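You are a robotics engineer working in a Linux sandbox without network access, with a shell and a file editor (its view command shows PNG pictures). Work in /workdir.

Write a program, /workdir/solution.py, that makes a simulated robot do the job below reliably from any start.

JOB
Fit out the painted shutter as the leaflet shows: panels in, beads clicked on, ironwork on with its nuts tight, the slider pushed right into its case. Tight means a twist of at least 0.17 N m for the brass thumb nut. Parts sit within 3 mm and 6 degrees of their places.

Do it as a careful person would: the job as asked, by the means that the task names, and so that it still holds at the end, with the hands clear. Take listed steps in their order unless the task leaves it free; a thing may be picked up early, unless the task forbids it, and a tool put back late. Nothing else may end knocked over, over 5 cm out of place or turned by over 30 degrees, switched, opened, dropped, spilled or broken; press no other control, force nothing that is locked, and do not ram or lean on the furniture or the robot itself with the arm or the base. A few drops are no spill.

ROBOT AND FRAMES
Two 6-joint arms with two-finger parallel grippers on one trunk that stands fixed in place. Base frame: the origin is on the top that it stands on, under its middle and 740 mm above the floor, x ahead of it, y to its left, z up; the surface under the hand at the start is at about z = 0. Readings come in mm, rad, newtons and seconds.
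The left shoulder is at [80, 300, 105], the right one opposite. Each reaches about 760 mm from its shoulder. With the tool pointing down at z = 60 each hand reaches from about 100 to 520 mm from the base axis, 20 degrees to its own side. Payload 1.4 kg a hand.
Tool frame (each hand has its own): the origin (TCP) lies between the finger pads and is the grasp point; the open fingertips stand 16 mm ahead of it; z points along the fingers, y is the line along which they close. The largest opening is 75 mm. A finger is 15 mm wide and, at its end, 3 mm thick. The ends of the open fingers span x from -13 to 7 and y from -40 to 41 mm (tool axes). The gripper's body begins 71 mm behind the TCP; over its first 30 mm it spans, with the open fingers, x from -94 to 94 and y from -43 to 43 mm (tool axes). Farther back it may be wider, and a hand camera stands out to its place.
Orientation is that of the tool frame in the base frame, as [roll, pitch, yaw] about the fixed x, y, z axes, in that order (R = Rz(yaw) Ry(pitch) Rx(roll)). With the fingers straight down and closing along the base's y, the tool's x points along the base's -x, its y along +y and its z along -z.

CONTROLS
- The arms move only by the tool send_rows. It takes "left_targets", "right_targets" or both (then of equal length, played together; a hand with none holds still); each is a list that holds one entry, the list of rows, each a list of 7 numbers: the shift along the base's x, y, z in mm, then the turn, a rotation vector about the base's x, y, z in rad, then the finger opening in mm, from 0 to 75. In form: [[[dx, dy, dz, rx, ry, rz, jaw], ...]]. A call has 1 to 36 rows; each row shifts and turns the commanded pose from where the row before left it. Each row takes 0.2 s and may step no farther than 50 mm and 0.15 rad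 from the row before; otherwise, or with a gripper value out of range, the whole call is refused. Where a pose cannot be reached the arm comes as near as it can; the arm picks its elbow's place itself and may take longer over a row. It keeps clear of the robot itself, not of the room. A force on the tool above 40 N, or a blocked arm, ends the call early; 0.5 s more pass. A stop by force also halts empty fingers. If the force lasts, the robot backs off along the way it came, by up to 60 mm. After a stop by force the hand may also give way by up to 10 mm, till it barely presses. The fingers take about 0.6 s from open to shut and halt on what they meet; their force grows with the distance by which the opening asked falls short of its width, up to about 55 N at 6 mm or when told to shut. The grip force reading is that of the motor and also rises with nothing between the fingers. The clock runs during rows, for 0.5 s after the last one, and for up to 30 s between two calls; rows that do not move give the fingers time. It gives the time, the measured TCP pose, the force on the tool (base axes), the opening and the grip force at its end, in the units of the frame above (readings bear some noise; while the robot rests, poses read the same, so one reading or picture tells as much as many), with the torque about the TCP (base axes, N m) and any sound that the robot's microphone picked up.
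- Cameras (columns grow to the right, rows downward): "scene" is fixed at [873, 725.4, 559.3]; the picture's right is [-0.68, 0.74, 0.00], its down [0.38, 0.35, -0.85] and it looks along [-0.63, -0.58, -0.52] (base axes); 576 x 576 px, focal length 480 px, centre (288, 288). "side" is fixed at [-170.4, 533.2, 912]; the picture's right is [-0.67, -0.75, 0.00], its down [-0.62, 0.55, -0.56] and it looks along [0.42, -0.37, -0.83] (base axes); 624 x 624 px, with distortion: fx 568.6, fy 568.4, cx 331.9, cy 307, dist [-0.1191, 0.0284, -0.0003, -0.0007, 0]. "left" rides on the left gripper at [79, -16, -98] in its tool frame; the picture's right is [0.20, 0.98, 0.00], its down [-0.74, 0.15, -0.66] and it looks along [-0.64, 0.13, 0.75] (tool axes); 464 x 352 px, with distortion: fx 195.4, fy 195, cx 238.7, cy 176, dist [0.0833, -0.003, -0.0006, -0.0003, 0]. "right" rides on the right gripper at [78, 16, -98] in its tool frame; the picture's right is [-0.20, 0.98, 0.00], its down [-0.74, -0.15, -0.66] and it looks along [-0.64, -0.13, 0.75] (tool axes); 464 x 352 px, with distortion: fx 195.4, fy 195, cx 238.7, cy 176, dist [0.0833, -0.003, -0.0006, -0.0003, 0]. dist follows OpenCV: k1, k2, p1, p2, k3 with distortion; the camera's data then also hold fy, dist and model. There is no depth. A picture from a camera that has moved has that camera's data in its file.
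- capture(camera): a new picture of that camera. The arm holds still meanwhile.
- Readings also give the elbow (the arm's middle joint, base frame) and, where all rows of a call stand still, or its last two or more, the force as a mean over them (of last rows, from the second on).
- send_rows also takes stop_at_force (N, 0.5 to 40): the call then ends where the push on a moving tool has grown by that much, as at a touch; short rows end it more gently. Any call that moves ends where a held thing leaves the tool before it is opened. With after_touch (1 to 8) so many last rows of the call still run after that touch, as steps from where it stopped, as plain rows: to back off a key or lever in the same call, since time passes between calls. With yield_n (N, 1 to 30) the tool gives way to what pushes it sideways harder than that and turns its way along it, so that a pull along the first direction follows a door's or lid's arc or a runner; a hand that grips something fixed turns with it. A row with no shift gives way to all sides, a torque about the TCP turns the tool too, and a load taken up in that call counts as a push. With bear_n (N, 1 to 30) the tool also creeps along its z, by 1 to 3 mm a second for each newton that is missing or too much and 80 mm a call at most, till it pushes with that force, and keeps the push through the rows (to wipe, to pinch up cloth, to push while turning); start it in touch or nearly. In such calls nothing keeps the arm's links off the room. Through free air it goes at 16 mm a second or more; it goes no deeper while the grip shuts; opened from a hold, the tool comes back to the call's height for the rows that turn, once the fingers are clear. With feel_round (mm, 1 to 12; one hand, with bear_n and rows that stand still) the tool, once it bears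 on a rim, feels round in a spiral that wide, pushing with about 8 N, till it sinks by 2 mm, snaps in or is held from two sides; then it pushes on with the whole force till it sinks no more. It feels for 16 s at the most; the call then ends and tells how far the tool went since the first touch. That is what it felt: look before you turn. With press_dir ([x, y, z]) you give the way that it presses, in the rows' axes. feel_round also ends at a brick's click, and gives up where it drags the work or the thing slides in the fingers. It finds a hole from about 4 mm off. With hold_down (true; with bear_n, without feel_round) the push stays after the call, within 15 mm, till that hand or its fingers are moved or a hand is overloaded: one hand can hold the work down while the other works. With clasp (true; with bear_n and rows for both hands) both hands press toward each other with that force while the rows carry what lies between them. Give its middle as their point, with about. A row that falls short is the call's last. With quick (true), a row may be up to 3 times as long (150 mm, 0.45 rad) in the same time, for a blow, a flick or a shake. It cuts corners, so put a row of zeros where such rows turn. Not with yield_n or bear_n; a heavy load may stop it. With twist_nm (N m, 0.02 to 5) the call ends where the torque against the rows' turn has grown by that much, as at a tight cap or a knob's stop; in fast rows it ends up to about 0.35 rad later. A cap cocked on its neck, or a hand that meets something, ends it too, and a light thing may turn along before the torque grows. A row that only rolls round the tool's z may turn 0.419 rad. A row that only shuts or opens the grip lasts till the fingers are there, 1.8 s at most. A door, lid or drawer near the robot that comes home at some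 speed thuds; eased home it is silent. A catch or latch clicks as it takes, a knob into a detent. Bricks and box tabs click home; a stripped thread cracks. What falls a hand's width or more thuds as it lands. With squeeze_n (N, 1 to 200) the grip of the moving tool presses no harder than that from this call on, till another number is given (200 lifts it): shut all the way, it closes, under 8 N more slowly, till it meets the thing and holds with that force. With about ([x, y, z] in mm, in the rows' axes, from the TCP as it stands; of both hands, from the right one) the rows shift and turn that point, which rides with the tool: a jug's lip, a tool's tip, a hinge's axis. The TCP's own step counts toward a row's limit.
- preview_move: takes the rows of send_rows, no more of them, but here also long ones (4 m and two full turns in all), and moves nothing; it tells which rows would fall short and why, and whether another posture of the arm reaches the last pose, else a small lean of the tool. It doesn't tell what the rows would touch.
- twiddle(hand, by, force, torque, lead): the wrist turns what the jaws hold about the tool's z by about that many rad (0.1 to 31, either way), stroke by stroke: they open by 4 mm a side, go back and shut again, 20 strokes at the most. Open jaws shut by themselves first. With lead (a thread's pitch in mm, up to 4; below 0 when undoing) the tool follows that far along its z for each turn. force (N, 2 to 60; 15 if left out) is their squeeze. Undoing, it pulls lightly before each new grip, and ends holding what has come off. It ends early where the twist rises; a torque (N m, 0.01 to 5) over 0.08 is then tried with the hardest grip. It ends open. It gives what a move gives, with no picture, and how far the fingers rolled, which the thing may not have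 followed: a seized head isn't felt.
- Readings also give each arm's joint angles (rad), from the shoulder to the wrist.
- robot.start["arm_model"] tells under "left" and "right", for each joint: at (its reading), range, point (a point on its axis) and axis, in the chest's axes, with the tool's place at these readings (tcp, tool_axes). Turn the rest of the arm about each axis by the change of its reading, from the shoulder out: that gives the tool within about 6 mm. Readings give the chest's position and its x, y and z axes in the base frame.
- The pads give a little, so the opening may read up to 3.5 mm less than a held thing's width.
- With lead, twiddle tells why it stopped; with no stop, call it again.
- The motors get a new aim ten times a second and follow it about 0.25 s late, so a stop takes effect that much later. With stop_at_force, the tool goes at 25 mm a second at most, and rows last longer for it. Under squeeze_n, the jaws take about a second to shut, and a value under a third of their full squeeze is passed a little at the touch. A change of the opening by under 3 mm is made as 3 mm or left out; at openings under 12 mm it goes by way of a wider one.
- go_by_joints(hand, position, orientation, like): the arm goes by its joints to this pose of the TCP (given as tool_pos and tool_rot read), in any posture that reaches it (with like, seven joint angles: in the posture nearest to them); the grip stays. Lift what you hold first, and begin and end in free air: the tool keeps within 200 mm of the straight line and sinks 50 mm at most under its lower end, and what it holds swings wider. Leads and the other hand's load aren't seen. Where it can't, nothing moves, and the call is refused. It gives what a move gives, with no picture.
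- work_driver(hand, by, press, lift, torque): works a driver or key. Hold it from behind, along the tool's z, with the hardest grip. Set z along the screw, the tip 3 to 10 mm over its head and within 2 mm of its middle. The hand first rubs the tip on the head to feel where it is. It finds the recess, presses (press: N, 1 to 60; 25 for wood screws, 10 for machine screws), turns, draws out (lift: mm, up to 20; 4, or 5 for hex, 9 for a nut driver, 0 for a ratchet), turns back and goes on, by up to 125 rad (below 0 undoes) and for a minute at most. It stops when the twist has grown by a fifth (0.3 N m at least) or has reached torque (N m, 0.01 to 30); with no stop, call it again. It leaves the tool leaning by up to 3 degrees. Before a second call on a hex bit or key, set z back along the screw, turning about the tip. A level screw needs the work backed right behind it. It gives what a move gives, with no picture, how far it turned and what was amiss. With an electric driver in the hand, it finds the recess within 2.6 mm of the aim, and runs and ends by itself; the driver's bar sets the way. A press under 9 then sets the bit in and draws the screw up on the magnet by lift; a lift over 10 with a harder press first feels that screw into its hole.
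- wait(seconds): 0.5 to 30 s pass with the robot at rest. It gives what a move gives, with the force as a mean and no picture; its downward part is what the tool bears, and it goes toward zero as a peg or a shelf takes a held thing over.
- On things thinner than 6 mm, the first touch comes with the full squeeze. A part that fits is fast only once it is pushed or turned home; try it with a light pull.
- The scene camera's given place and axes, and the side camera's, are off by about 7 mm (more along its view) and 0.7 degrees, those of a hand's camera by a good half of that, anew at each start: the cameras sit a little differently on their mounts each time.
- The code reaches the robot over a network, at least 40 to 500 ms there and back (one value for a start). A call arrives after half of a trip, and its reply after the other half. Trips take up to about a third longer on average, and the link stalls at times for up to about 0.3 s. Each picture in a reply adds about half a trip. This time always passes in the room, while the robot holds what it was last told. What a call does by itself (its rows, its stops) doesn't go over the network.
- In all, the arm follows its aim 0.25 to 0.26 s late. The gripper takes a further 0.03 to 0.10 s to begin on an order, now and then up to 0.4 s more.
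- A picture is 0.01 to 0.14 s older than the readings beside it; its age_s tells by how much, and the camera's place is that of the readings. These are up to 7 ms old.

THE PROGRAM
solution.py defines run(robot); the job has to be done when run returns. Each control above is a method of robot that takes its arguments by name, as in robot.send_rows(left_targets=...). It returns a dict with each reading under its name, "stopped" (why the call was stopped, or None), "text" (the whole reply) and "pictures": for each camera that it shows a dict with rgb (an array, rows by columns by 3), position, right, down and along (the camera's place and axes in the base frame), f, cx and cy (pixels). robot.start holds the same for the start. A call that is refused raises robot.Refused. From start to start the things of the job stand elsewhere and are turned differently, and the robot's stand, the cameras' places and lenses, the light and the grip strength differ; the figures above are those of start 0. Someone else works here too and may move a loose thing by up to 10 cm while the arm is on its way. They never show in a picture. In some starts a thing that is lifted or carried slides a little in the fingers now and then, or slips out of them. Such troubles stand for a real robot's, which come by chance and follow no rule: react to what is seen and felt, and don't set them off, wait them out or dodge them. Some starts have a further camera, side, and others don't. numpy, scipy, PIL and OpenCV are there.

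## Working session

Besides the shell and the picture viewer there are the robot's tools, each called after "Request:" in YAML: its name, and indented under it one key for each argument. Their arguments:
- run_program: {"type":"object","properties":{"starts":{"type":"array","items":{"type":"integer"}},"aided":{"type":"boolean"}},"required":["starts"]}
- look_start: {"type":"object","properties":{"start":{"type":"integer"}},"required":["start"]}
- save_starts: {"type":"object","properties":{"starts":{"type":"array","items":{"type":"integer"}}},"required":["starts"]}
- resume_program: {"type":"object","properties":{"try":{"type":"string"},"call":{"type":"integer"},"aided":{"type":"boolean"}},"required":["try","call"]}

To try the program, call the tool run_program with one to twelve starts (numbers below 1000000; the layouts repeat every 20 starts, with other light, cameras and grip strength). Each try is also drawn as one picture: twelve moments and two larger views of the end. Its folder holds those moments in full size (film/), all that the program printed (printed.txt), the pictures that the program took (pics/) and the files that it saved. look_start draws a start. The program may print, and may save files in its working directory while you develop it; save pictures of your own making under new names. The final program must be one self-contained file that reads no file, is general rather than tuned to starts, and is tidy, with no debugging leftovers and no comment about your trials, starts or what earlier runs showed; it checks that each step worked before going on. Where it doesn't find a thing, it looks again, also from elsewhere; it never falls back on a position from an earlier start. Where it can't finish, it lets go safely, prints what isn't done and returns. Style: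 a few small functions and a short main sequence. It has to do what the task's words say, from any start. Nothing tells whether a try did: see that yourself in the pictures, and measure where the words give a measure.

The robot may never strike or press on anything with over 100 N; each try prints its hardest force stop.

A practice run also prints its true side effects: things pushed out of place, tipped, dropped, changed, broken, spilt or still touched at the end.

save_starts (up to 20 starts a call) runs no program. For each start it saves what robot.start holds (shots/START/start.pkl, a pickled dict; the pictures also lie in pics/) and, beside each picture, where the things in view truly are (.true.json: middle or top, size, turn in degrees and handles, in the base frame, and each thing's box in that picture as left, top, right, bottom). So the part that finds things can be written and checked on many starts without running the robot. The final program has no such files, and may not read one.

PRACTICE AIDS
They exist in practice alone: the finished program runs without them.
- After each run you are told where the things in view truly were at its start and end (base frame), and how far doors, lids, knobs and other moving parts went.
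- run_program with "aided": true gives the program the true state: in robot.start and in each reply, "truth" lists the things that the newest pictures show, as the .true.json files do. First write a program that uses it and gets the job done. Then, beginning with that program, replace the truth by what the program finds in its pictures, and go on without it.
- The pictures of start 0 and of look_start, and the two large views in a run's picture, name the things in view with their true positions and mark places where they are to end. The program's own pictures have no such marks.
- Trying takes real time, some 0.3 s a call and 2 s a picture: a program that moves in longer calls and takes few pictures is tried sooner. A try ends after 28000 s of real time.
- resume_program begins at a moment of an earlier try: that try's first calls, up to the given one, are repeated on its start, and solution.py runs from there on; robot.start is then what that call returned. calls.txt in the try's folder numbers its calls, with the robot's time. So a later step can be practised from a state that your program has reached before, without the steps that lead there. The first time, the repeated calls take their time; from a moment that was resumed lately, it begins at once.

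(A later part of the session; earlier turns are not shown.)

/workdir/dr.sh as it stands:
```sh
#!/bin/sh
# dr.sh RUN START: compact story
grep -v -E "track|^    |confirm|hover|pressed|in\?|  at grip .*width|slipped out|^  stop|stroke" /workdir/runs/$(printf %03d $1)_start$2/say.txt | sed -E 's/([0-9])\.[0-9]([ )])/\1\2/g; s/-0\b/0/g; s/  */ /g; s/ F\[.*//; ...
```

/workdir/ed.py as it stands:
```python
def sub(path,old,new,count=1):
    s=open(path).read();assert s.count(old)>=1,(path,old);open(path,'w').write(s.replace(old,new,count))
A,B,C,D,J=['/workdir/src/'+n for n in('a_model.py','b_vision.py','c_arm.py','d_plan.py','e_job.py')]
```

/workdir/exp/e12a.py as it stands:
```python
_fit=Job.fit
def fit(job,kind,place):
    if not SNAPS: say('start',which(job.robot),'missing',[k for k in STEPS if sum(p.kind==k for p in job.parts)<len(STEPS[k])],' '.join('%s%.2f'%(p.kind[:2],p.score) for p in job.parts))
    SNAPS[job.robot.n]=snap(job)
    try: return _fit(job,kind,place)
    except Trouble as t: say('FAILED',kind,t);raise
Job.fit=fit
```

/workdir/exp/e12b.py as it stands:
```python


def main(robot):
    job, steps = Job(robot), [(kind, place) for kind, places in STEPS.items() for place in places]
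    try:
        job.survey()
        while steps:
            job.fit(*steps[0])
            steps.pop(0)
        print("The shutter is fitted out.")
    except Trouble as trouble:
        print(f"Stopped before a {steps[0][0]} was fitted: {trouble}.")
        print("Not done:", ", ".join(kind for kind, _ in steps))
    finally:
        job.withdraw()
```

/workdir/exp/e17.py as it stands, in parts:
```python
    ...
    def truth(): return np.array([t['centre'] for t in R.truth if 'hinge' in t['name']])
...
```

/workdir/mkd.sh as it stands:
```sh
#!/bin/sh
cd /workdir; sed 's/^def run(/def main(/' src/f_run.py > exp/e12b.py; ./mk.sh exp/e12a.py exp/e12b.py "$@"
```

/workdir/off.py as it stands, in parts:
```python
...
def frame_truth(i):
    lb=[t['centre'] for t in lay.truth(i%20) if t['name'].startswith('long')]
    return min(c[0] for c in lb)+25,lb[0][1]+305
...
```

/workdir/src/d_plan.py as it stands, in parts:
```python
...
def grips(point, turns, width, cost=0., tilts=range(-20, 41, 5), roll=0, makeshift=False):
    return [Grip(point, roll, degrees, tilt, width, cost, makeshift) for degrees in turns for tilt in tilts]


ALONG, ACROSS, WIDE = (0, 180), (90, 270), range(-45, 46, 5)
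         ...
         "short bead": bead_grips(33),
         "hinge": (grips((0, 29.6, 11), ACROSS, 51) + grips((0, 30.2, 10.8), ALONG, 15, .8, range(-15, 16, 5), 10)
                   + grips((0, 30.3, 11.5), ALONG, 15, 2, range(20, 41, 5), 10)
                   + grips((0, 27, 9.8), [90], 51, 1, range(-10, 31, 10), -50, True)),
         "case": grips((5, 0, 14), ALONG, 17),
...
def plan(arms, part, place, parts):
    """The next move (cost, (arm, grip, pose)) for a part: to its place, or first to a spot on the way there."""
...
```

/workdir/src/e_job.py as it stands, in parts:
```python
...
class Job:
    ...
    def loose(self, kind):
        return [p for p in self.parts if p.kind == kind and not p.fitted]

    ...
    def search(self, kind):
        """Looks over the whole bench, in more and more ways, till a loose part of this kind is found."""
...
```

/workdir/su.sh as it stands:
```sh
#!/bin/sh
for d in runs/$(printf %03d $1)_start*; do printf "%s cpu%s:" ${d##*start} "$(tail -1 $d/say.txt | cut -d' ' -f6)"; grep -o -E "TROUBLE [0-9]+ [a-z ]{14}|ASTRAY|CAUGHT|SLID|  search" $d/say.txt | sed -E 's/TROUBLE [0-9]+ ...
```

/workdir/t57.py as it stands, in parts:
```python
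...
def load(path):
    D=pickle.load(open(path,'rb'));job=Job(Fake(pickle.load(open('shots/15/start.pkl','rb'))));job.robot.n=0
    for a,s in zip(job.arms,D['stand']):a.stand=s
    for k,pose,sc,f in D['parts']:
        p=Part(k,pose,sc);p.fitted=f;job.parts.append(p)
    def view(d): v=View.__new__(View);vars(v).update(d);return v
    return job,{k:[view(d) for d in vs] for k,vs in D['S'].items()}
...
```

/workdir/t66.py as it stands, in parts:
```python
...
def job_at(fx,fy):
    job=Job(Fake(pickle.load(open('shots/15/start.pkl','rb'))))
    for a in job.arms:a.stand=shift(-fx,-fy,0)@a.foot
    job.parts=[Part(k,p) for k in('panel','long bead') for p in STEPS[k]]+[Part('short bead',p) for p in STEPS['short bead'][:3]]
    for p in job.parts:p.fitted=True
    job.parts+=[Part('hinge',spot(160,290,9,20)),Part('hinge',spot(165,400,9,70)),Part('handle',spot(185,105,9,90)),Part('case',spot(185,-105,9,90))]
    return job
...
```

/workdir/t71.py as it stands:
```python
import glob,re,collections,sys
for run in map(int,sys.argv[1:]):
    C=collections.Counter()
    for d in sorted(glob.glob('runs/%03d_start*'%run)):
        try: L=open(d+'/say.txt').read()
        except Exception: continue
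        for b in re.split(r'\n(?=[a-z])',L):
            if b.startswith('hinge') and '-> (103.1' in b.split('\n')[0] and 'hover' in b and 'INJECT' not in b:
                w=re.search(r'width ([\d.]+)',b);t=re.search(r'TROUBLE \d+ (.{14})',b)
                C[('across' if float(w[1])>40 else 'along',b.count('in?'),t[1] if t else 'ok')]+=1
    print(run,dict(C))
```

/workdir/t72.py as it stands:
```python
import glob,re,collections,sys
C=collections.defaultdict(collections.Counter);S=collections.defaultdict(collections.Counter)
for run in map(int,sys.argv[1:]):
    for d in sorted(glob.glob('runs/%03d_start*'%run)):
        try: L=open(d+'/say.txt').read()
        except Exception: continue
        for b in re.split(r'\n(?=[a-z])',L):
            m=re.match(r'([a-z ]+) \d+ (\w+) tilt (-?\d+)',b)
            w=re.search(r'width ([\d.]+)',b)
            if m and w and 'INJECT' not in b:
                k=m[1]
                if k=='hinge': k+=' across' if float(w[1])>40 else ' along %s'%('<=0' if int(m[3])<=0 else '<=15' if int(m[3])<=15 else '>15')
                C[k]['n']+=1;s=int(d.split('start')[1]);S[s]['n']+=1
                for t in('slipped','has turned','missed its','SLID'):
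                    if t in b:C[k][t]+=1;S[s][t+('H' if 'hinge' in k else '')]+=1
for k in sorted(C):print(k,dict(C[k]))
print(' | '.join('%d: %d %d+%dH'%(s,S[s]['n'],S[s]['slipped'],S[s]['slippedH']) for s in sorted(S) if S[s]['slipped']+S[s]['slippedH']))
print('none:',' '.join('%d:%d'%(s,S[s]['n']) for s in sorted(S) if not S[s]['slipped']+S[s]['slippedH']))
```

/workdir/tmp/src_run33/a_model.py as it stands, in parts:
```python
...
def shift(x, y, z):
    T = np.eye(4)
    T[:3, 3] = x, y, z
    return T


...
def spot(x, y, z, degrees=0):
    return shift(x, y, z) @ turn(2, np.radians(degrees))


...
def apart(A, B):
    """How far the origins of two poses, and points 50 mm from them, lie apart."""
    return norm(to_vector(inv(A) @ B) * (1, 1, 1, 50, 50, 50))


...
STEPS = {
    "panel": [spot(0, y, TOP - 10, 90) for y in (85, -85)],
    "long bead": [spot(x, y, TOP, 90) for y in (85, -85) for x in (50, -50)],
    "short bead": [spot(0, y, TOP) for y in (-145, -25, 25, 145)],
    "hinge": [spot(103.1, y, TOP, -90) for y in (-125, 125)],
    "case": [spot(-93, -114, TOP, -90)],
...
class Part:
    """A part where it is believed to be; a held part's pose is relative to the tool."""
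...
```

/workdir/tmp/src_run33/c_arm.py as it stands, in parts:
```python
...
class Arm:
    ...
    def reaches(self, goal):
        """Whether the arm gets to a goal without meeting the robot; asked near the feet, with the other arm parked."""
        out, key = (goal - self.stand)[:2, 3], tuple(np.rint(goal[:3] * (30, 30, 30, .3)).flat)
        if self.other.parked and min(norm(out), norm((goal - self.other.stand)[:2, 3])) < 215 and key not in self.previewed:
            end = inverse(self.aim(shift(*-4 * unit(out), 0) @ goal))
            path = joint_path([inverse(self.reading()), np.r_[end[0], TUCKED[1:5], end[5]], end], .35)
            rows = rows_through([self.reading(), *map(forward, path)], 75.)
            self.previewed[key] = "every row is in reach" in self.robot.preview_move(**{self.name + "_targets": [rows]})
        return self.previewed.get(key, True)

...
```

Request:
run_program:
  starts: [17,203,207,212,217]
  aided: true

```text
start 17: the program ran to its end; ended at 558 s after 306 calls; force stops 0; side effects: none; picture: runs/036_start17/film.png
truly, at the start (base frame, mm): orange shutter panel middle [221.0, 202.0, 20.0], turned -170.0 degrees; orange shutter panel middle [370.0, 241.0, 17.0], turned -113.0 degrees; black shutter hinge middle [511.0, 201.0, 17.0], turned 68.0 degrees; black shutter hinge middle [481.0, 85.0, 17.0], turned 68.0 degrees; black bow handle middle [512.0, -130.0, 31.0], turned -90.0 degrees; black tower bolt case middle [512.0, -339.0, 18.0], turned -90.0 degrees; tower bolt slider middle [512.0, -552.0, 26.0], turned -90.0 degrees; long teal bead strip middle [302.0, -540.0, 16.0], turned -90.0 degrees; long teal bead strip middle [350.0, -540.0, 16.0], turned -90.0 degrees; long teal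 bead strip middle [398.0, -540.0, 16.0], turned -90.0 degrees; long teal bead strip middle [446.0, -540.0, 16.0], turned -90.0 degrees; short teal bead strip middle [140.0, -69.0, 12.0], turned -81.0 degrees; short teal bead strip middle [207.0, 7.0, 16.0], turned -100.0 degrees; short teal bead strip middle [361.0, 55.0, 16.0], turned -90.0 degrees; short teal bead strip middle [361.0, 8.0, 16.0], turned -90.0 degrees; brass thumb nut middle [238.0, -663.0, 19.0], turned -151.0 degrees
truly, at the end (base frame, mm): orange shutter panel middle [221.0, 202.0, 20.0], turned -170.0 degrees; orange shutter panel middle [370.0, 241.0, 17.0], turned -113.0 degrees; black shutter hinge middle [511.0, 201.0, 17.0], turned 68.0 degrees; black shutter hinge middle [481.0, 85.0, 17.0], turned 68.0 degrees; black bow handle middle [512.0, -130.0, 31.0], turned -90.0 degrees; black tower bolt case middle [512.0, -339.0, 18.0], turned -90.0 degrees; tower bolt slider middle [512.0, -552.0, 26.0], turned -90.0 degrees; long teal bead strip middle [302.0, -540.0, 16.0], turned -90.0 degrees; long teal bead strip middle [350.0, -540.0, 16.0], turned -90.0 degrees; long teal bead strip middle [398.0, -540.0, 16.0], turned -90.0 degrees; long teal bead strip middle [446.0, -540.0, 16.0], turned -90.0 degrees; short teal bead strip middle [140.0, -69.0, 12.0], turned -81.0 degrees; short teal bead strip middle [207.0, 7.0, 16.0], turned -100.0 degrees; short teal bead strip middle [361.0, 55.0, 16.0], turned -90.0 degrees; short teal bead strip middle [361.0, 8.0, 16.0], turned -90.0 degrees; brass thumb nut middle [238.0, -663.0, 19.0], turned -151.0 degrees

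start 203: the program ran to its end; ended at 576 s after 388 calls; force stops 0; side effects: none; picture: runs/036_start203/film.png
truly, at the start (base frame, mm): orange shutter panel middle [241.0, 449.0, 20.0], turned -7.0 degrees; orange shutter panel middle [361.0, 497.0, 20.0], turned -90.0 degrees; black shutter hinge middle [522.0, 512.0, 17.0], turned 76.0 degrees; black shutter hinge middle [482.0, 402.0, 17.0], turned -90.0 degrees; black bow handle middle [512.0, 220.0, 31.0], turned -90.0 degrees; black tower bolt case middle [506.0, -73.0, 18.0], turned -85.0 degrees; tower bolt slider middle [510.0, -262.0, 26.0], turned -87.0 degrees; long teal bead strip middle [302.0, -190.0, 16.0], turned -90.0 degrees; long teal bead strip middle [350.0, -190.0, 16.0], turned -90.0 degrees; long teal bead strip middle [398.0, -190.0, 16.0], turned -90.0 degrees; long teal bead strip middle [446.0, -190.0, 16.0], turned -90.0 degrees; short teal bead strip middle [156.0, 298.0, 12.0], turned -29.0 degrees; short teal bead strip middle [239.0, 358.0, 16.0], turned -90.0 degrees; short teal bead strip middle [437.0, 560.0, 16.0], turned 14.0 degrees; short teal bead strip middle [361.0, 358.0, 16.0], turned -90.0 degrees; brass thumb nut middle [219.0, -271.0, 19.0], turned -87.0 degrees
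truly, at the end (base frame, mm): orange shutter panel middle [241.0, 449.0, 20.0], turned -7.0 degrees; orange shutter panel middle [361.0, 497.0, 20.0], turned -90.0 degrees; black shutter hinge middle [522.0, 512.0, 17.0], turned 76.0 degrees; black shutter hinge middle [430.0, -9.0, 45.0], turned -90.0 degrees; black bow handle middle [512.0, 220.0, 31.0], turned -90.0 degrees; black tower bolt case middle [506.0, -73.0, 18.0], turned -85.0 degrees; tower bolt slider middle [510.0, -262.0, 26.0], turned -87.0 degrees; long teal bead strip middle [302.0, -190.0, 16.0], turned -90.0 degrees; long teal bead strip middle [350.0, -190.0, 16.0], turned -90.0 degrees; long teal bead strip middle [398.0, -190.0, 16.0], turned -90.0 degrees; long teal bead strip middle [446.0, -190.0, 16.0], turned -90.0 degrees; short teal bead strip middle [156.0, 298.0, 12.0], turned -29.0 degrees; short teal bead strip middle [239.0, 358.0, 16.0], turned -90.0 degrees; short teal bead strip middle [437.0, 560.0, 16.0], turned 14.0 degrees; short teal bead strip middle [361.0, 358.0, 16.0], turned -90.0 degrees; brass thumb nut middle [219.0, -271.0, 19.0], turned -87.0 degrees

start 207: the program ran to its end; ended at 656 s after 538 calls; force stops 0; side effects: sh hinge1 is still touched; picture: runs/036_start207/film.png
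truly, at the start (base frame, mm): orange shutter panel middle [208.0, 423.0, 20.0], turned 74.0 degrees; orange shutter panel middle [366.0, 539.0, 11.0], turned 154.0 degrees; black shutter hinge middle [492.0, 421.0, 17.0], turned 175.0 degrees; black shutter hinge middle [482.0, 302.0, 17.0], turned -90.0 degrees; black bow handle middle [512.0, 120.0, 31.0], turned -90.0 degrees; black tower bolt case middle [512.0, -89.0, 18.0], turned -90.0 degrees; tower bolt slider middle [512.0, -302.0, 26.0], turned -90.0 degrees; long teal bead strip middle [302.0, -290.0, 16.0], turned -90.0 degrees; long teal bead strip middle [350.0, -290.0, 16.0], turned -90.0 degrees; long teal bead strip middle [398.0, -290.0, 16.0], turned -90.0 degrees; long teal bead strip middle [446.0, -290.0, 16.0], turned -90.0 degrees; short teal bead strip middle [239.0, 305.0, 16.0], turned -90.0 degrees; short teal bead strip middle [239.0, 258.0, 16.0], turned -90.0 degrees; short teal bead strip middle [361.0, 305.0, 16.0], turned -90.0 degrees; short teal bead strip middle [361.0, 367.0, 16.0], turned -100.0 degrees; brass thumb nut middle [253.0, -367.0, 19.0], turned 82.0 degrees
truly, at the end (base frame, mm): orange shutter panel middle [208.0, 423.0, 20.0], turned 74.0 degrees; orange shutter panel middle [366.0, 539.0, 11.0], turned 154.0 degrees; black shutter hinge middle [430.0, 139.0, 45.0], turned -90.0 degrees; black shutter hinge middle [112.0, -110.0, 44.0], turned -90.0 degrees; black bow handle middle [512.0, 120.0, 31.0], turned -90.0 degrees; black tower bolt case middle [512.0, -89.0, 18.0], turned -90.0 degrees; tower bolt slider middle [512.0, -302.0, 26.0], turned -90.0 degrees; long teal bead strip middle [302.0, -290.0, 16.0], turned -90.0 degrees; long teal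 bead strip middle [350.0, -290.0, 16.0], turned -90.0 degrees; long teal bead strip middle [398.0, -290.0, 16.0], turned -90.0 degrees; long teal bead strip middle [446.0, -290.0, 16.0], turned -90.0 degrees; short teal bead strip middle [239.0, 305.0, 16.0], turned -90.0 degrees; short teal bead strip middle [239.0, 258.0, 16.0], turned -90.0 degrees; short teal bead strip middle [361.0, 305.0, 16.0], turned -90.0 degrees; short teal bead strip middle [361.0, 367.0, 16.0], turned -100.0 degrees; brass thumb nut middle [253.0, -367.0, 19.0], turned 82.0 degrees
OVERTIME

start 212: the program ran to its end; ended at 491 s after 426 calls; force stops 0; side effects: sh hinge1 is still touched; picture: runs/036_start212/film.png
truly, at the start (base frame, mm): orange shutter panel middle [209.0, 361.0, 20.0], turned -10.0 degrees; orange shutter panel middle [351.0, 386.0, 20.0], turned -89.0 degrees; black shutter hinge middle [508.0, 380.0, 17.0], turned -77.0 degrees; black shutter hinge middle [500.0, 225.0, 17.0], turned 75.0 degrees; black bow handle middle [512.0, 70.0, 31.0], turned -90.0 degrees; black tower bolt case middle [512.0, -139.0, 18.0], turned -90.0 degrees; tower bolt slider middle [511.0, -318.0, 26.0], turned -103.0 degrees; long teal bead strip middle [302.0, -340.0, 16.0], turned -90.0 degrees; long teal bead strip middle [350.0, -340.0, 16.0], turned -90.0 degrees; long teal bead strip middle [398.0, -340.0, 16.0], turned -90.0 degrees; long teal bead strip middle [446.0, -340.0, 16.0], turned -90.0 degrees; short teal bead strip middle [239.0, 255.0, 16.0], turned -90.0 degrees; short teal bead strip middle [110.0, 129.0, 7.0], turned 81.0 degrees; short teal bead strip middle [399.0, 276.0, 16.0], turned -19.0 degrees; short teal bead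 strip middle [361.0, 208.0, 16.0], turned -90.0 degrees; brass thumb nut middle [227.0, -448.0, 19.0], turned 141.0 degrees
truly, at the end (base frame, mm): orange shutter panel middle [209.0, 361.0, 20.0], turned -10.0 degrees; orange shutter panel middle [351.0, 386.0, 20.0], turned -89.0 degrees; black shutter hinge middle [430.0, 91.0, 45.0], turned -90.0 degrees; black shutter hinge middle [114.0, -110.0, 76.0], turned -98.0 degrees; black bow handle middle [512.0, 70.0, 31.0], turned -90.0 degrees; black tower bolt case middle [512.0, -139.0, 18.0], turned -90.0 degrees; tower bolt slider middle [511.0, -318.0, 26.0], turned -103.0 degrees; long teal bead strip middle [302.0, -340.0, 16.0], turned -90.0 degrees; long teal bead strip middle [350.0, -340.0, 16.0], turned -90.0 degrees; long teal bead strip middle [398.0, -340.0, 16.0], turned -90.0 degrees; long teal bead strip middle [446.0, -340.0, 16.0], turned -90.0 degrees; short teal bead strip middle [239.0, 255.0, 16.0], turned -90.0 degrees; short teal bead strip middle [110.0, 129.0, 7.0], turned 81.0 degrees; short teal bead strip middle [399.0, 276.0, 16.0], turned -19.0 degrees; short teal bead strip middle [361.0, 208.0, 16.0], turned -90.0 degrees; brass thumb nut middle [227.0, -448.0, 19.0], turned 141.0 degrees
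The right hand is not clear yet: it cannot be set down there.
The right hand is not clear yet: it cannot be set down there.
The right hand is not clear yet: it cannot be set down there.

start 217: the program ran to its end; ended at 748 s after 272 calls; force stops 0; side effects: none; picture: runs/036_start217/film.png
truly, at the start (base frame, mm): orange shutter panel middle [221.0, 202.0, 20.0], turned -170.0 degrees; orange shutter panel middle [370.0, 241.0, 17.0], turned -113.0 degrees; black shutter hinge middle [511.0, 201.0, 17.0], turned 68.0 degrees; black shutter hinge middle [481.0, 85.0, 17.0], turned 68.0 degrees; black bow handle middle [512.0, -130.0, 31.0], turned -90.0 degrees; black tower bolt case middle [512.0, -339.0, 18.0], turned -90.0 degrees; tower bolt slider middle [512.0, -552.0, 26.0], turned -90.0 degrees; long teal bead strip middle [302.0, -540.0, 16.0], turned -90.0 degrees; long teal bead strip middle [350.0, -540.0, 16.0], turned -90.0 degrees; long teal bead strip middle [398.0, -540.0, 16.0], turned -90.0 degrees; long teal bead strip middle [446.0, -540.0, 16.0], turned -90.0 degrees; short teal bead strip middle [140.0, -69.0, 12.0], turned -81.0 degrees; short teal bead strip middle [207.0, 7.0, 16.0], turned -100.0 degrees; short teal bead strip middle [361.0, 55.0, 16.0], turned -90.0 degrees; short teal bead strip middle [361.0, 8.0, 16.0], turned -90.0 degrees; brass thumb nut middle [238.0, -663.0, 19.0], turned -151.0 degrees
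truly, at the end (base frame, mm): orange shutter panel middle [221.0, 202.0, 20.0], turned -170.0 degrees; orange shutter panel middle [370.0, 241.0, 17.0], turned -113.0 degrees; black shutter hinge middle [511.0, 201.0, 17.0], turned 68.0 degrees; black shutter hinge middle [481.0, 85.0, 17.0], turned 68.0 degrees; black bow handle middle [512.0, -130.0, 31.0], turned -90.0 degrees; black tower bolt case middle [512.0, -339.0, 18.0], turned -90.0 degrees; tower bolt slider middle [512.0, -552.0, 26.0], turned -90.0 degrees; long teal bead strip middle [302.0, -540.0, 16.0], turned -90.0 degrees; long teal bead strip middle [350.0, -540.0, 16.0], turned -90.0 degrees; long teal bead strip middle [398.0, -540.0, 16.0], turned -90.0 degrees; long teal bead strip middle [446.0, -540.0, 16.0], turned -90.0 degrees; short teal bead strip middle [140.0, -69.0, 12.0], turned -81.0 degrees; short teal bead strip middle [207.0, 7.0, 16.0], turned -100.0 degrees; short teal bead strip middle [361.0, 55.0, 16.0], turned -90.0 degrees; short teal bead strip middle [361.0, 8.0, 16.0], turned -90.0 degrees; brass thumb nut middle [238.0, -663.0, 19.0], turned -151.0 degrees
```

```bash
cd /workdir && python t71.py 36; python t72.py 36 | head -4; ./su.sh 36; for s in 17 203; do echo "== $s"; W=110 ./dr.sh 36 $s | grep -v -E "mistrust|^ down|rolled\? " | tail -n +4 | head -7; done; echo == 212; tail -32 runs/036_start212/say.txt | grep -v mistrust| cut -c1-170 | head -24; grep -h -E "^hinge.*103.1 " runs/036_start2{07,12,03}/say.txt | cut -d' ' -f3-5 | sort | uniq -c
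```

```text
36 {('along', 1, 'it is out of r'): 1, ('along', 1, 'ok'): 9, ('along', 1, 'it has missed '): 1}
hinge across {'n': 3}
hinge along <=0 {'n': 10}
hinge along <=15 {'n': 2}
hinge along >15 {'n': 4, 'missed its': 1}
17 cpu246: 32 it is out of r;
203 cpu188: 32 it is out of r;
207 cpu95: 1 it has missed ;
212 cpu90:
217 cpu255: 32 it is out of r;
== 17
 TROUBLE 30 it is out of reach
 locate 0.78 38 hinge 3 (156 320 7 0 0 68)
 TROUBLE 38 it is out of reach
 locate 0.78 45 hinge 3 (156 320 7 0 0 68)
 TROUBLE 45 it is out of reach
 locate 0.80 52 hinge 3 (156 320 7 0 0 68)
 TROUBLE 52 it is out of reach
== 203
hinge 31 left tilt -10 cost 8 (154 287 9 0 0 -89) -> (-90 -280 9 0 0 -90)
hinge 53 right tilt 40 cost 4 (-90 -279 9 0 0 -89) -> (103 -125 36 0 0 -90)
 ok 87 0.70
 TROUBLE 87 it is out of reach
 locate 0.84 95 hinge 3 (195 396 9 0 0 75)
 TROUBLE 95 it is out of reach
 locate 0.85 102 hinge 3 (196 396 9 0 0 76)
== 212
  at grip (0.5 -0.6 0.7 0.0 -0.1 -0.1) width 14.7 (-0.2 -0.7 0.5 -0.1 -0.1 -0.2)
    track 0.72 0.72 (-0.4 -0.3 -0.1 -0.4 -0.4 0.6)
  set down 230 (0.7 0.5 -0.1 -0.3 -0.4 0.2) F[-1.  -0.4  0.4] w14.7 row 1: FORCE
hinge 234 left tilt 40 cost 3.8 (180.6 280.5 9.0 0.0 0.0 0.2) -> (103.1 125.0 36.7 0.0 0.0 -90.0)
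  confirm 236 0.71 (0.6 -1.4 -0.1 -0.0 -0.2 -0.3) 0.00
  confirm 238 0.78 (-0.1 0.4 0.1 0.1 -0.1 0.3) 0.00
  at grip (-1.0 -0.5 -0.0 0.3 -0.1 -0.0) width 14.7 (-0.8 -0.6 0.1 0.2 -0.2 -0.2)
    track 0.67 0.67 (-0.0 -0.2 -0.4 0.0 -0.1 0.6)
    track 0.67 0.67 (-0.0 -0.2 -0.5 -0.1 0.0 0.6)
    track 0.65 0.65 (0.1 -0.2 -0.4 -0.1 -0.1 0.5)
  hover 260 (-0.0 0.4 14.3 -0.2 -0.0 0.1)
  in? 263 (1.2 -1.4 -1.3 -0.1 -0.6 0.1) F[2.1 1.7 7.2] w14.7 
    track 0.55 0.67 (-0.9 -0.2 1.3 0.3 -0.0 0.3)
  rolled? 0.57 0.42 0.16 0.19 0.20 0.23 0.24 0.22 0.23 (102.1 123.1 36.8 0.0 -0.4 -89.7)
  result 270 0.57 1.00 (-0.0 -0.2 -0.2 0.0 -0.2 0.3)
off
  confirm 273 0.67 (-0.7 0.4 0.2 -0.1 0.2 0.2) 0.00
  confirm 275 0.69 (0.1 -0.2 -0.1 0.0 0.1 0.1) 0.00
  at grip (-0.4 0.2 0.3 0.2 -0.1 0.0) width 14.7 (-0.1 0.3 0.1 0.1 -0.2 0.0)
    track 0.59 0.65 (0.6 0.1 -0.2 0.4 -0.3 -0.1)
  set down 288 (-0.8 3.0 67.2 0.2 -0.0 0.2) F[ 0.3 -0.4 -2. ] w14.7 right hand out of reach, approached as far as the arm can: row 1 (row 1: the arm would meet the robot'
T it cannot be set down there
    track 0.50 0.53 (0.4 0.2 -0.1 0.5 -0.2 -0.2)
  set down 297 (29.7 25.3 78.6 2.4 -4.8 35.9) F[ 1.   0.8 -1.3] w14.7 right hand out of reach, approached as far as the arm can: row 1 (row 1: the arm would meet the robo
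      4 left tilt -15
      1 left tilt 30
      1 left tilt 40
      3 right tilt -15
      1 right tilt 30
      1 right tilt 40
```

```bash
cd /workdir && cat > t73.py <<'E'
import pickle,sys,re
f=open(sys.argv[1]+'/log.stream','rb');n=0
while True:
    try: c,k,r=pickle.load(f)
    except Exception: break
    m=re.search(r'would meet.{60}',r.get('text',''))
    if m: print(n,m[0],r['right_tool_pos'],r['right_tool_rot'],r['left_tool_pos'])
    n+=1
E
python t73.py runs/036_start212 | awk 'NR%3==1' | cut -c1-200 | head -9; grep -c "would meet" runs/0{16,23,25,28,34,35}_start*/say.txt | grep -v ":0"
```

```text
runs/025_start103/say.txt:1
runs/028_start202/say.txt:1
```

```bash
cd /workdir && sed -i 's/would meet.{60}/would meet.{0,60}/' t73.py; python t73.py runs/036_start212 | awk 'NR%3==1' | cut -c1-200 | head -9;  grep -h "would meet" runs/025_start103/say.txt runs/028_start202/say.txt | cut -c1-260
```

```text
281 would meet the robot's body; short by 7.0 mm and 0.0 rad) [148.0, -125.1, 85.3] [2.841, 0.625, -1.817] [245.8, 401.4, 149.4]
285 would meet the robot's body; short by 30.0 mm and 0.0 rad) [147.5, -125.9, 84.5] [2.838, 0.623, -1.819] [245.8, 401.4, 149.4]
288 would meet the robot's body; short by 34.0 mm and 0.0 rad) [147.5, -125.9, 84.5] [2.838, 0.623, -1.819] [245.8, 401.4, 149.4]
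292 would meet the robot's body; short by 12.0 mm and 0.122 rad) [141.3, -128.3, 96.9] [2.883, 0.541, -1.955] [245.8, 401.4, 149.4]
296 would meet the robot's body; short by 16.0 mm and 0.122 rad) [141.3, -128.3, 96.9] [2.883, 0.541, -1.955] [245.8, 401.4, 149.4]
300 would meet the robot's body; short by 23.0 mm and 0.052 rad) [145.3, -127.1, 88.7] [2.861, 0.565, -1.9] [245.8, 401.4, 149.4]
304 would meet the robot's body; short by 32.0 mm and 0.052 rad) [145.3, -127.1, 88.7] [2.861, 0.565, -1.9] [245.8, 401.4, 149.4]
308 would meet the robot's body; short by 6.0 mm and 0.052 rad) [139.7, -123.8, 96.3] [2.911, 0.527, -2.058] [245.8, 401.4, 149.4]
312 would meet the robot's body; short by 19.0 mm and 0.14 rad) [139.7, -123.8, 96.3] [2.911, 0.527, -2.058] [245.8, 401.4, 149.4]
  TROUBLE 752 it lies otherwise than it seemed F[ 0.3 -0.1 -0.1] w74.9 left hand out of reach, approached as far as the arm can: row 1 (row 1: the arm would meet the robot's body; short by 2.0 mm and 0.105 rad) / stops so far: 4, the hardest at 57 N
  at grip (-5.7 -0.7 -14.3 -0.1 0.0 0.3)  TROUBLE 122 the hand does not get to it F[-0.3  0.3  0.5] w27.2 right hand out of reach, approached as far as the arm can: row 1 (row 1: the arm would meet the robot's body; short by 16.0 mm and 0.0 rad)
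```

```bash
cd /workdir && cat > tmp/p.py <<'E'
from ed import *
sub(D,'''(grips((0, 29.6, 11), ACROSS, 51) + grips((0, 30.2, 10.8), ALONG, 15, .8, range(-15, 16, 5), 10)
                   + grips((0, 30.3, 11.5), ALONG, 15, 2, range(20, 41, 5), 10)
''','''(grips((0, 29.6, 11), ACROSS, 51) + grips((0, 29.6, 11.7), ALONG, 15, .7, range(-20, 16, 5))
                   + grips((0, 29.6, 12.4), ALONG, 15, tilts=range(0, 41, 5), makeshift=True)
''')
sub(C,'''        if self.other.parked and min(norm(out), norm((goal - self.other.stand)[:2, 3])) < 215 and key not in self.previewed:
''','''        near = min(norm((T - arm.stand)[:2, 3]) for T in (goal, goal @ shift(0, 0, -80)) for arm in (self, self.other))
        if self.other.parked and near < 215 and key not in self.previewed:
''')
E
PYTHONPATH=. python tmp/p.py; ./mkd.sh; sed -n 1,40p t66.py; ls shots | head -30 | tr '\n' ' '
```

```text
"""Monte Carlo: short bead near the left foot. python t66.py N [seed]"""
from off import *
def job_at(fx,fy):
    job=Job(Fake(pickle.load(open('shots/15/start.pkl','rb'))))
    for a in job.arms:a.stand=shift(-fx,-fy,0)@a.foot
    job.parts=[Part(k,p) for k in('panel','long bead') for p in STEPS[k]]+[Part('short bead',p) for p in STEPS['short bead'][:3]]
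    for p in job.parts:p.fitted=True
    job.parts+=[Part('hinge',spot(160,290,9,20)),Part('hinge',spot(165,400,9,70)),Part('handle',spot(185,105,9,90)),Part('case',spot(185,-105,9,90))]
    return job
def cases(n,seed):
    rng=np.random.default_rng(seed)
    for st in(1,2,3,5,6,10,12,14,16,17,19):
        fx,fy=frame_truth(st);t=min((t for t in lay.truth(st) if t['name'][:3]=='sho'),key=lambda t:t['centre'][0])
        yield st,fx,fy,t['centre'][0]-fx,t['centre'][1]-fy,t['yaw']+90,90*(t['tilt']>60)
    while n:
        fx,fy=frame_truth(rng.integers(20));x,y=rng.uniform(-220,-145),rng.uniform(110,210);h=rng.uniform(0,180);roll=90*(rng.random()<.2)
        pose=spot(x,y,0,h);sk=carry(pose,SHAPES['short bead'].skin)
        if SHUTTER.distance(sk*(1,1,0)+(0,0,15)).min()>0 and TRUNK.distance(sk*(1,1,0)+(fx,fy,4)).min()>0 and np.hypot(x+fx-60,y+fy-300)<220:
            n-=1;yield -1,fx,fy,x,y,h,roll
if __name__=='__main__':
  res=[]
  for st,fx,fy,x,y,h,roll in cases(int(sys.argv[1]),int(sys.argv[2]) if len(sys.argv)>2 else 0):
    job=job_at(fx,fy);b=Part('short bead',resting(SHAPES['short bead'],spot(x,y,0,h)@laid('short bead',roll),[])[-1]);others=job.parts[:];job.parts.append(b)
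    t=time.time();cost,mv=plan(job.arms,b,STEPS['short bead'][3],job.parts);t=time.time()-t
    if mv:
        arm,g,pose=mv;tool=b.pose@g.pose;gap=clearance(arm,tool,g.opening,others);cr=room_cost(arm,tool,g.opening,others)
        sv=shove(job.arms,b,others)[0] if cr>CRAMPED and abs(b.pose[2,0])<=.08 else np.inf
        o='%s x%.0f tilt %d open %d gap %.1f cramp %.1f %s'%(arm.name[0],carry(g.pose,(0,0,9))[0],g.tilt,g.opening,gap,cr,'SHOVE %.1f'%sv if sv<cr else '')
    else:gap,o=-99,'NONE'
    res.append(gap)
    if gap<2.5:print(st,'(%d %d) h%d r%d foot %d cost %.1f'%(x,y,h,roll,np.hypot(x+fx-60,y+fy-300),cost),o,'%.0fs'%t,flush=True)
  res=np.array(res);print(len(res),'good',(res>=2.5).sum(),'marginal',((res<2.5)&(res>=0)).sum(),'bad',(res<0).sum())
0 1 10 11 12 13 14 15 16 17 18 19 2 200 201 202 203 204 205 206 207 208 209 210 211 212 213 214 215 216 
```

```bash
cd /workdir && cat > t74.py <<'E'
from t66 import *
for st in range(20):
    fx,fy=frame_truth(st);job=job_at(fx,fy);job.parts=[p for p in job.parts if p.kind!='hinge']
    job.parts+=[Part('hinge',spot(t['centre'][0]-fx,t['centre'][1]-fy,9,t['yaw'])) for t in lay.truth(st) if 'hinge' in t['name']];o=[]
    for place in STEPS['hinge']:
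        p=min(job.loose('hinge'),key=lambda p:norm((p.pose-place)[:2,3]))
        for k in range(4):
            cost,mv=plan(job.arms,p,place,job.parts)
            if not mv:o.append('NONE');break
            arm,g,pose=mv;o.append('%s%s%d %.1f'%(arm.name[0],'X' if g.width>40 else 'm' if g.makeshift else 'A',g.tilt,cost));p.pose=pose
            if apart(pose,place)<1:p.fitted=True;break
        o.append('|')
    print(st,*o,flush=True)
E
timeout 500 python t74.py
```

```text
0 lX5 3.7 rX15 0.4 | lX5 0.0 |
1 lm0 3.4 rX10 0.1 | lX15 0.2 |
2 lX0 3.7 rX15 0.4 | lX20 0.4 |
3 lX30 1.0 | lA15 2.6 |
4 lm5 3.4 rX5 0.0 | lX15 0.2 |
5 rX40 3.3 | lm0 3.0 rX10 0.1 |
6 lX35 2.0 | lX15 0.2 |
7 lm0 3.4 rX10 0.1 | lX10 0.1 |
8 lX30 1.0 | lA5 0.8 |
9 lX0 3.7 rX15 0.4 | lA10 0.8 |
10 lm5 3.4 rX5 0.0 | lA-10 0.8 |
11 lX10 0.1 | lX0 0.0 |
12 lm0 3.3 rX5 0.0 | lX20 0.4 |
13 lX5 3.4 rX5 0.0 | lA5 2.0 |
14 lX40 1.8 | lX30 1.0 |
15 lX20 0.4 | lX10 0.1 |
16 lX0 3.4 rX10 0.1 | lX15 0.2 |
17 lm5 3.1 rX5 0.0 | lm0 3.0 rX10 0.1 |
18 lX30 1.0 | lA0 0.7 |
19 lX0 3.7 rX15 0.4 | lA5 0.7 |
```

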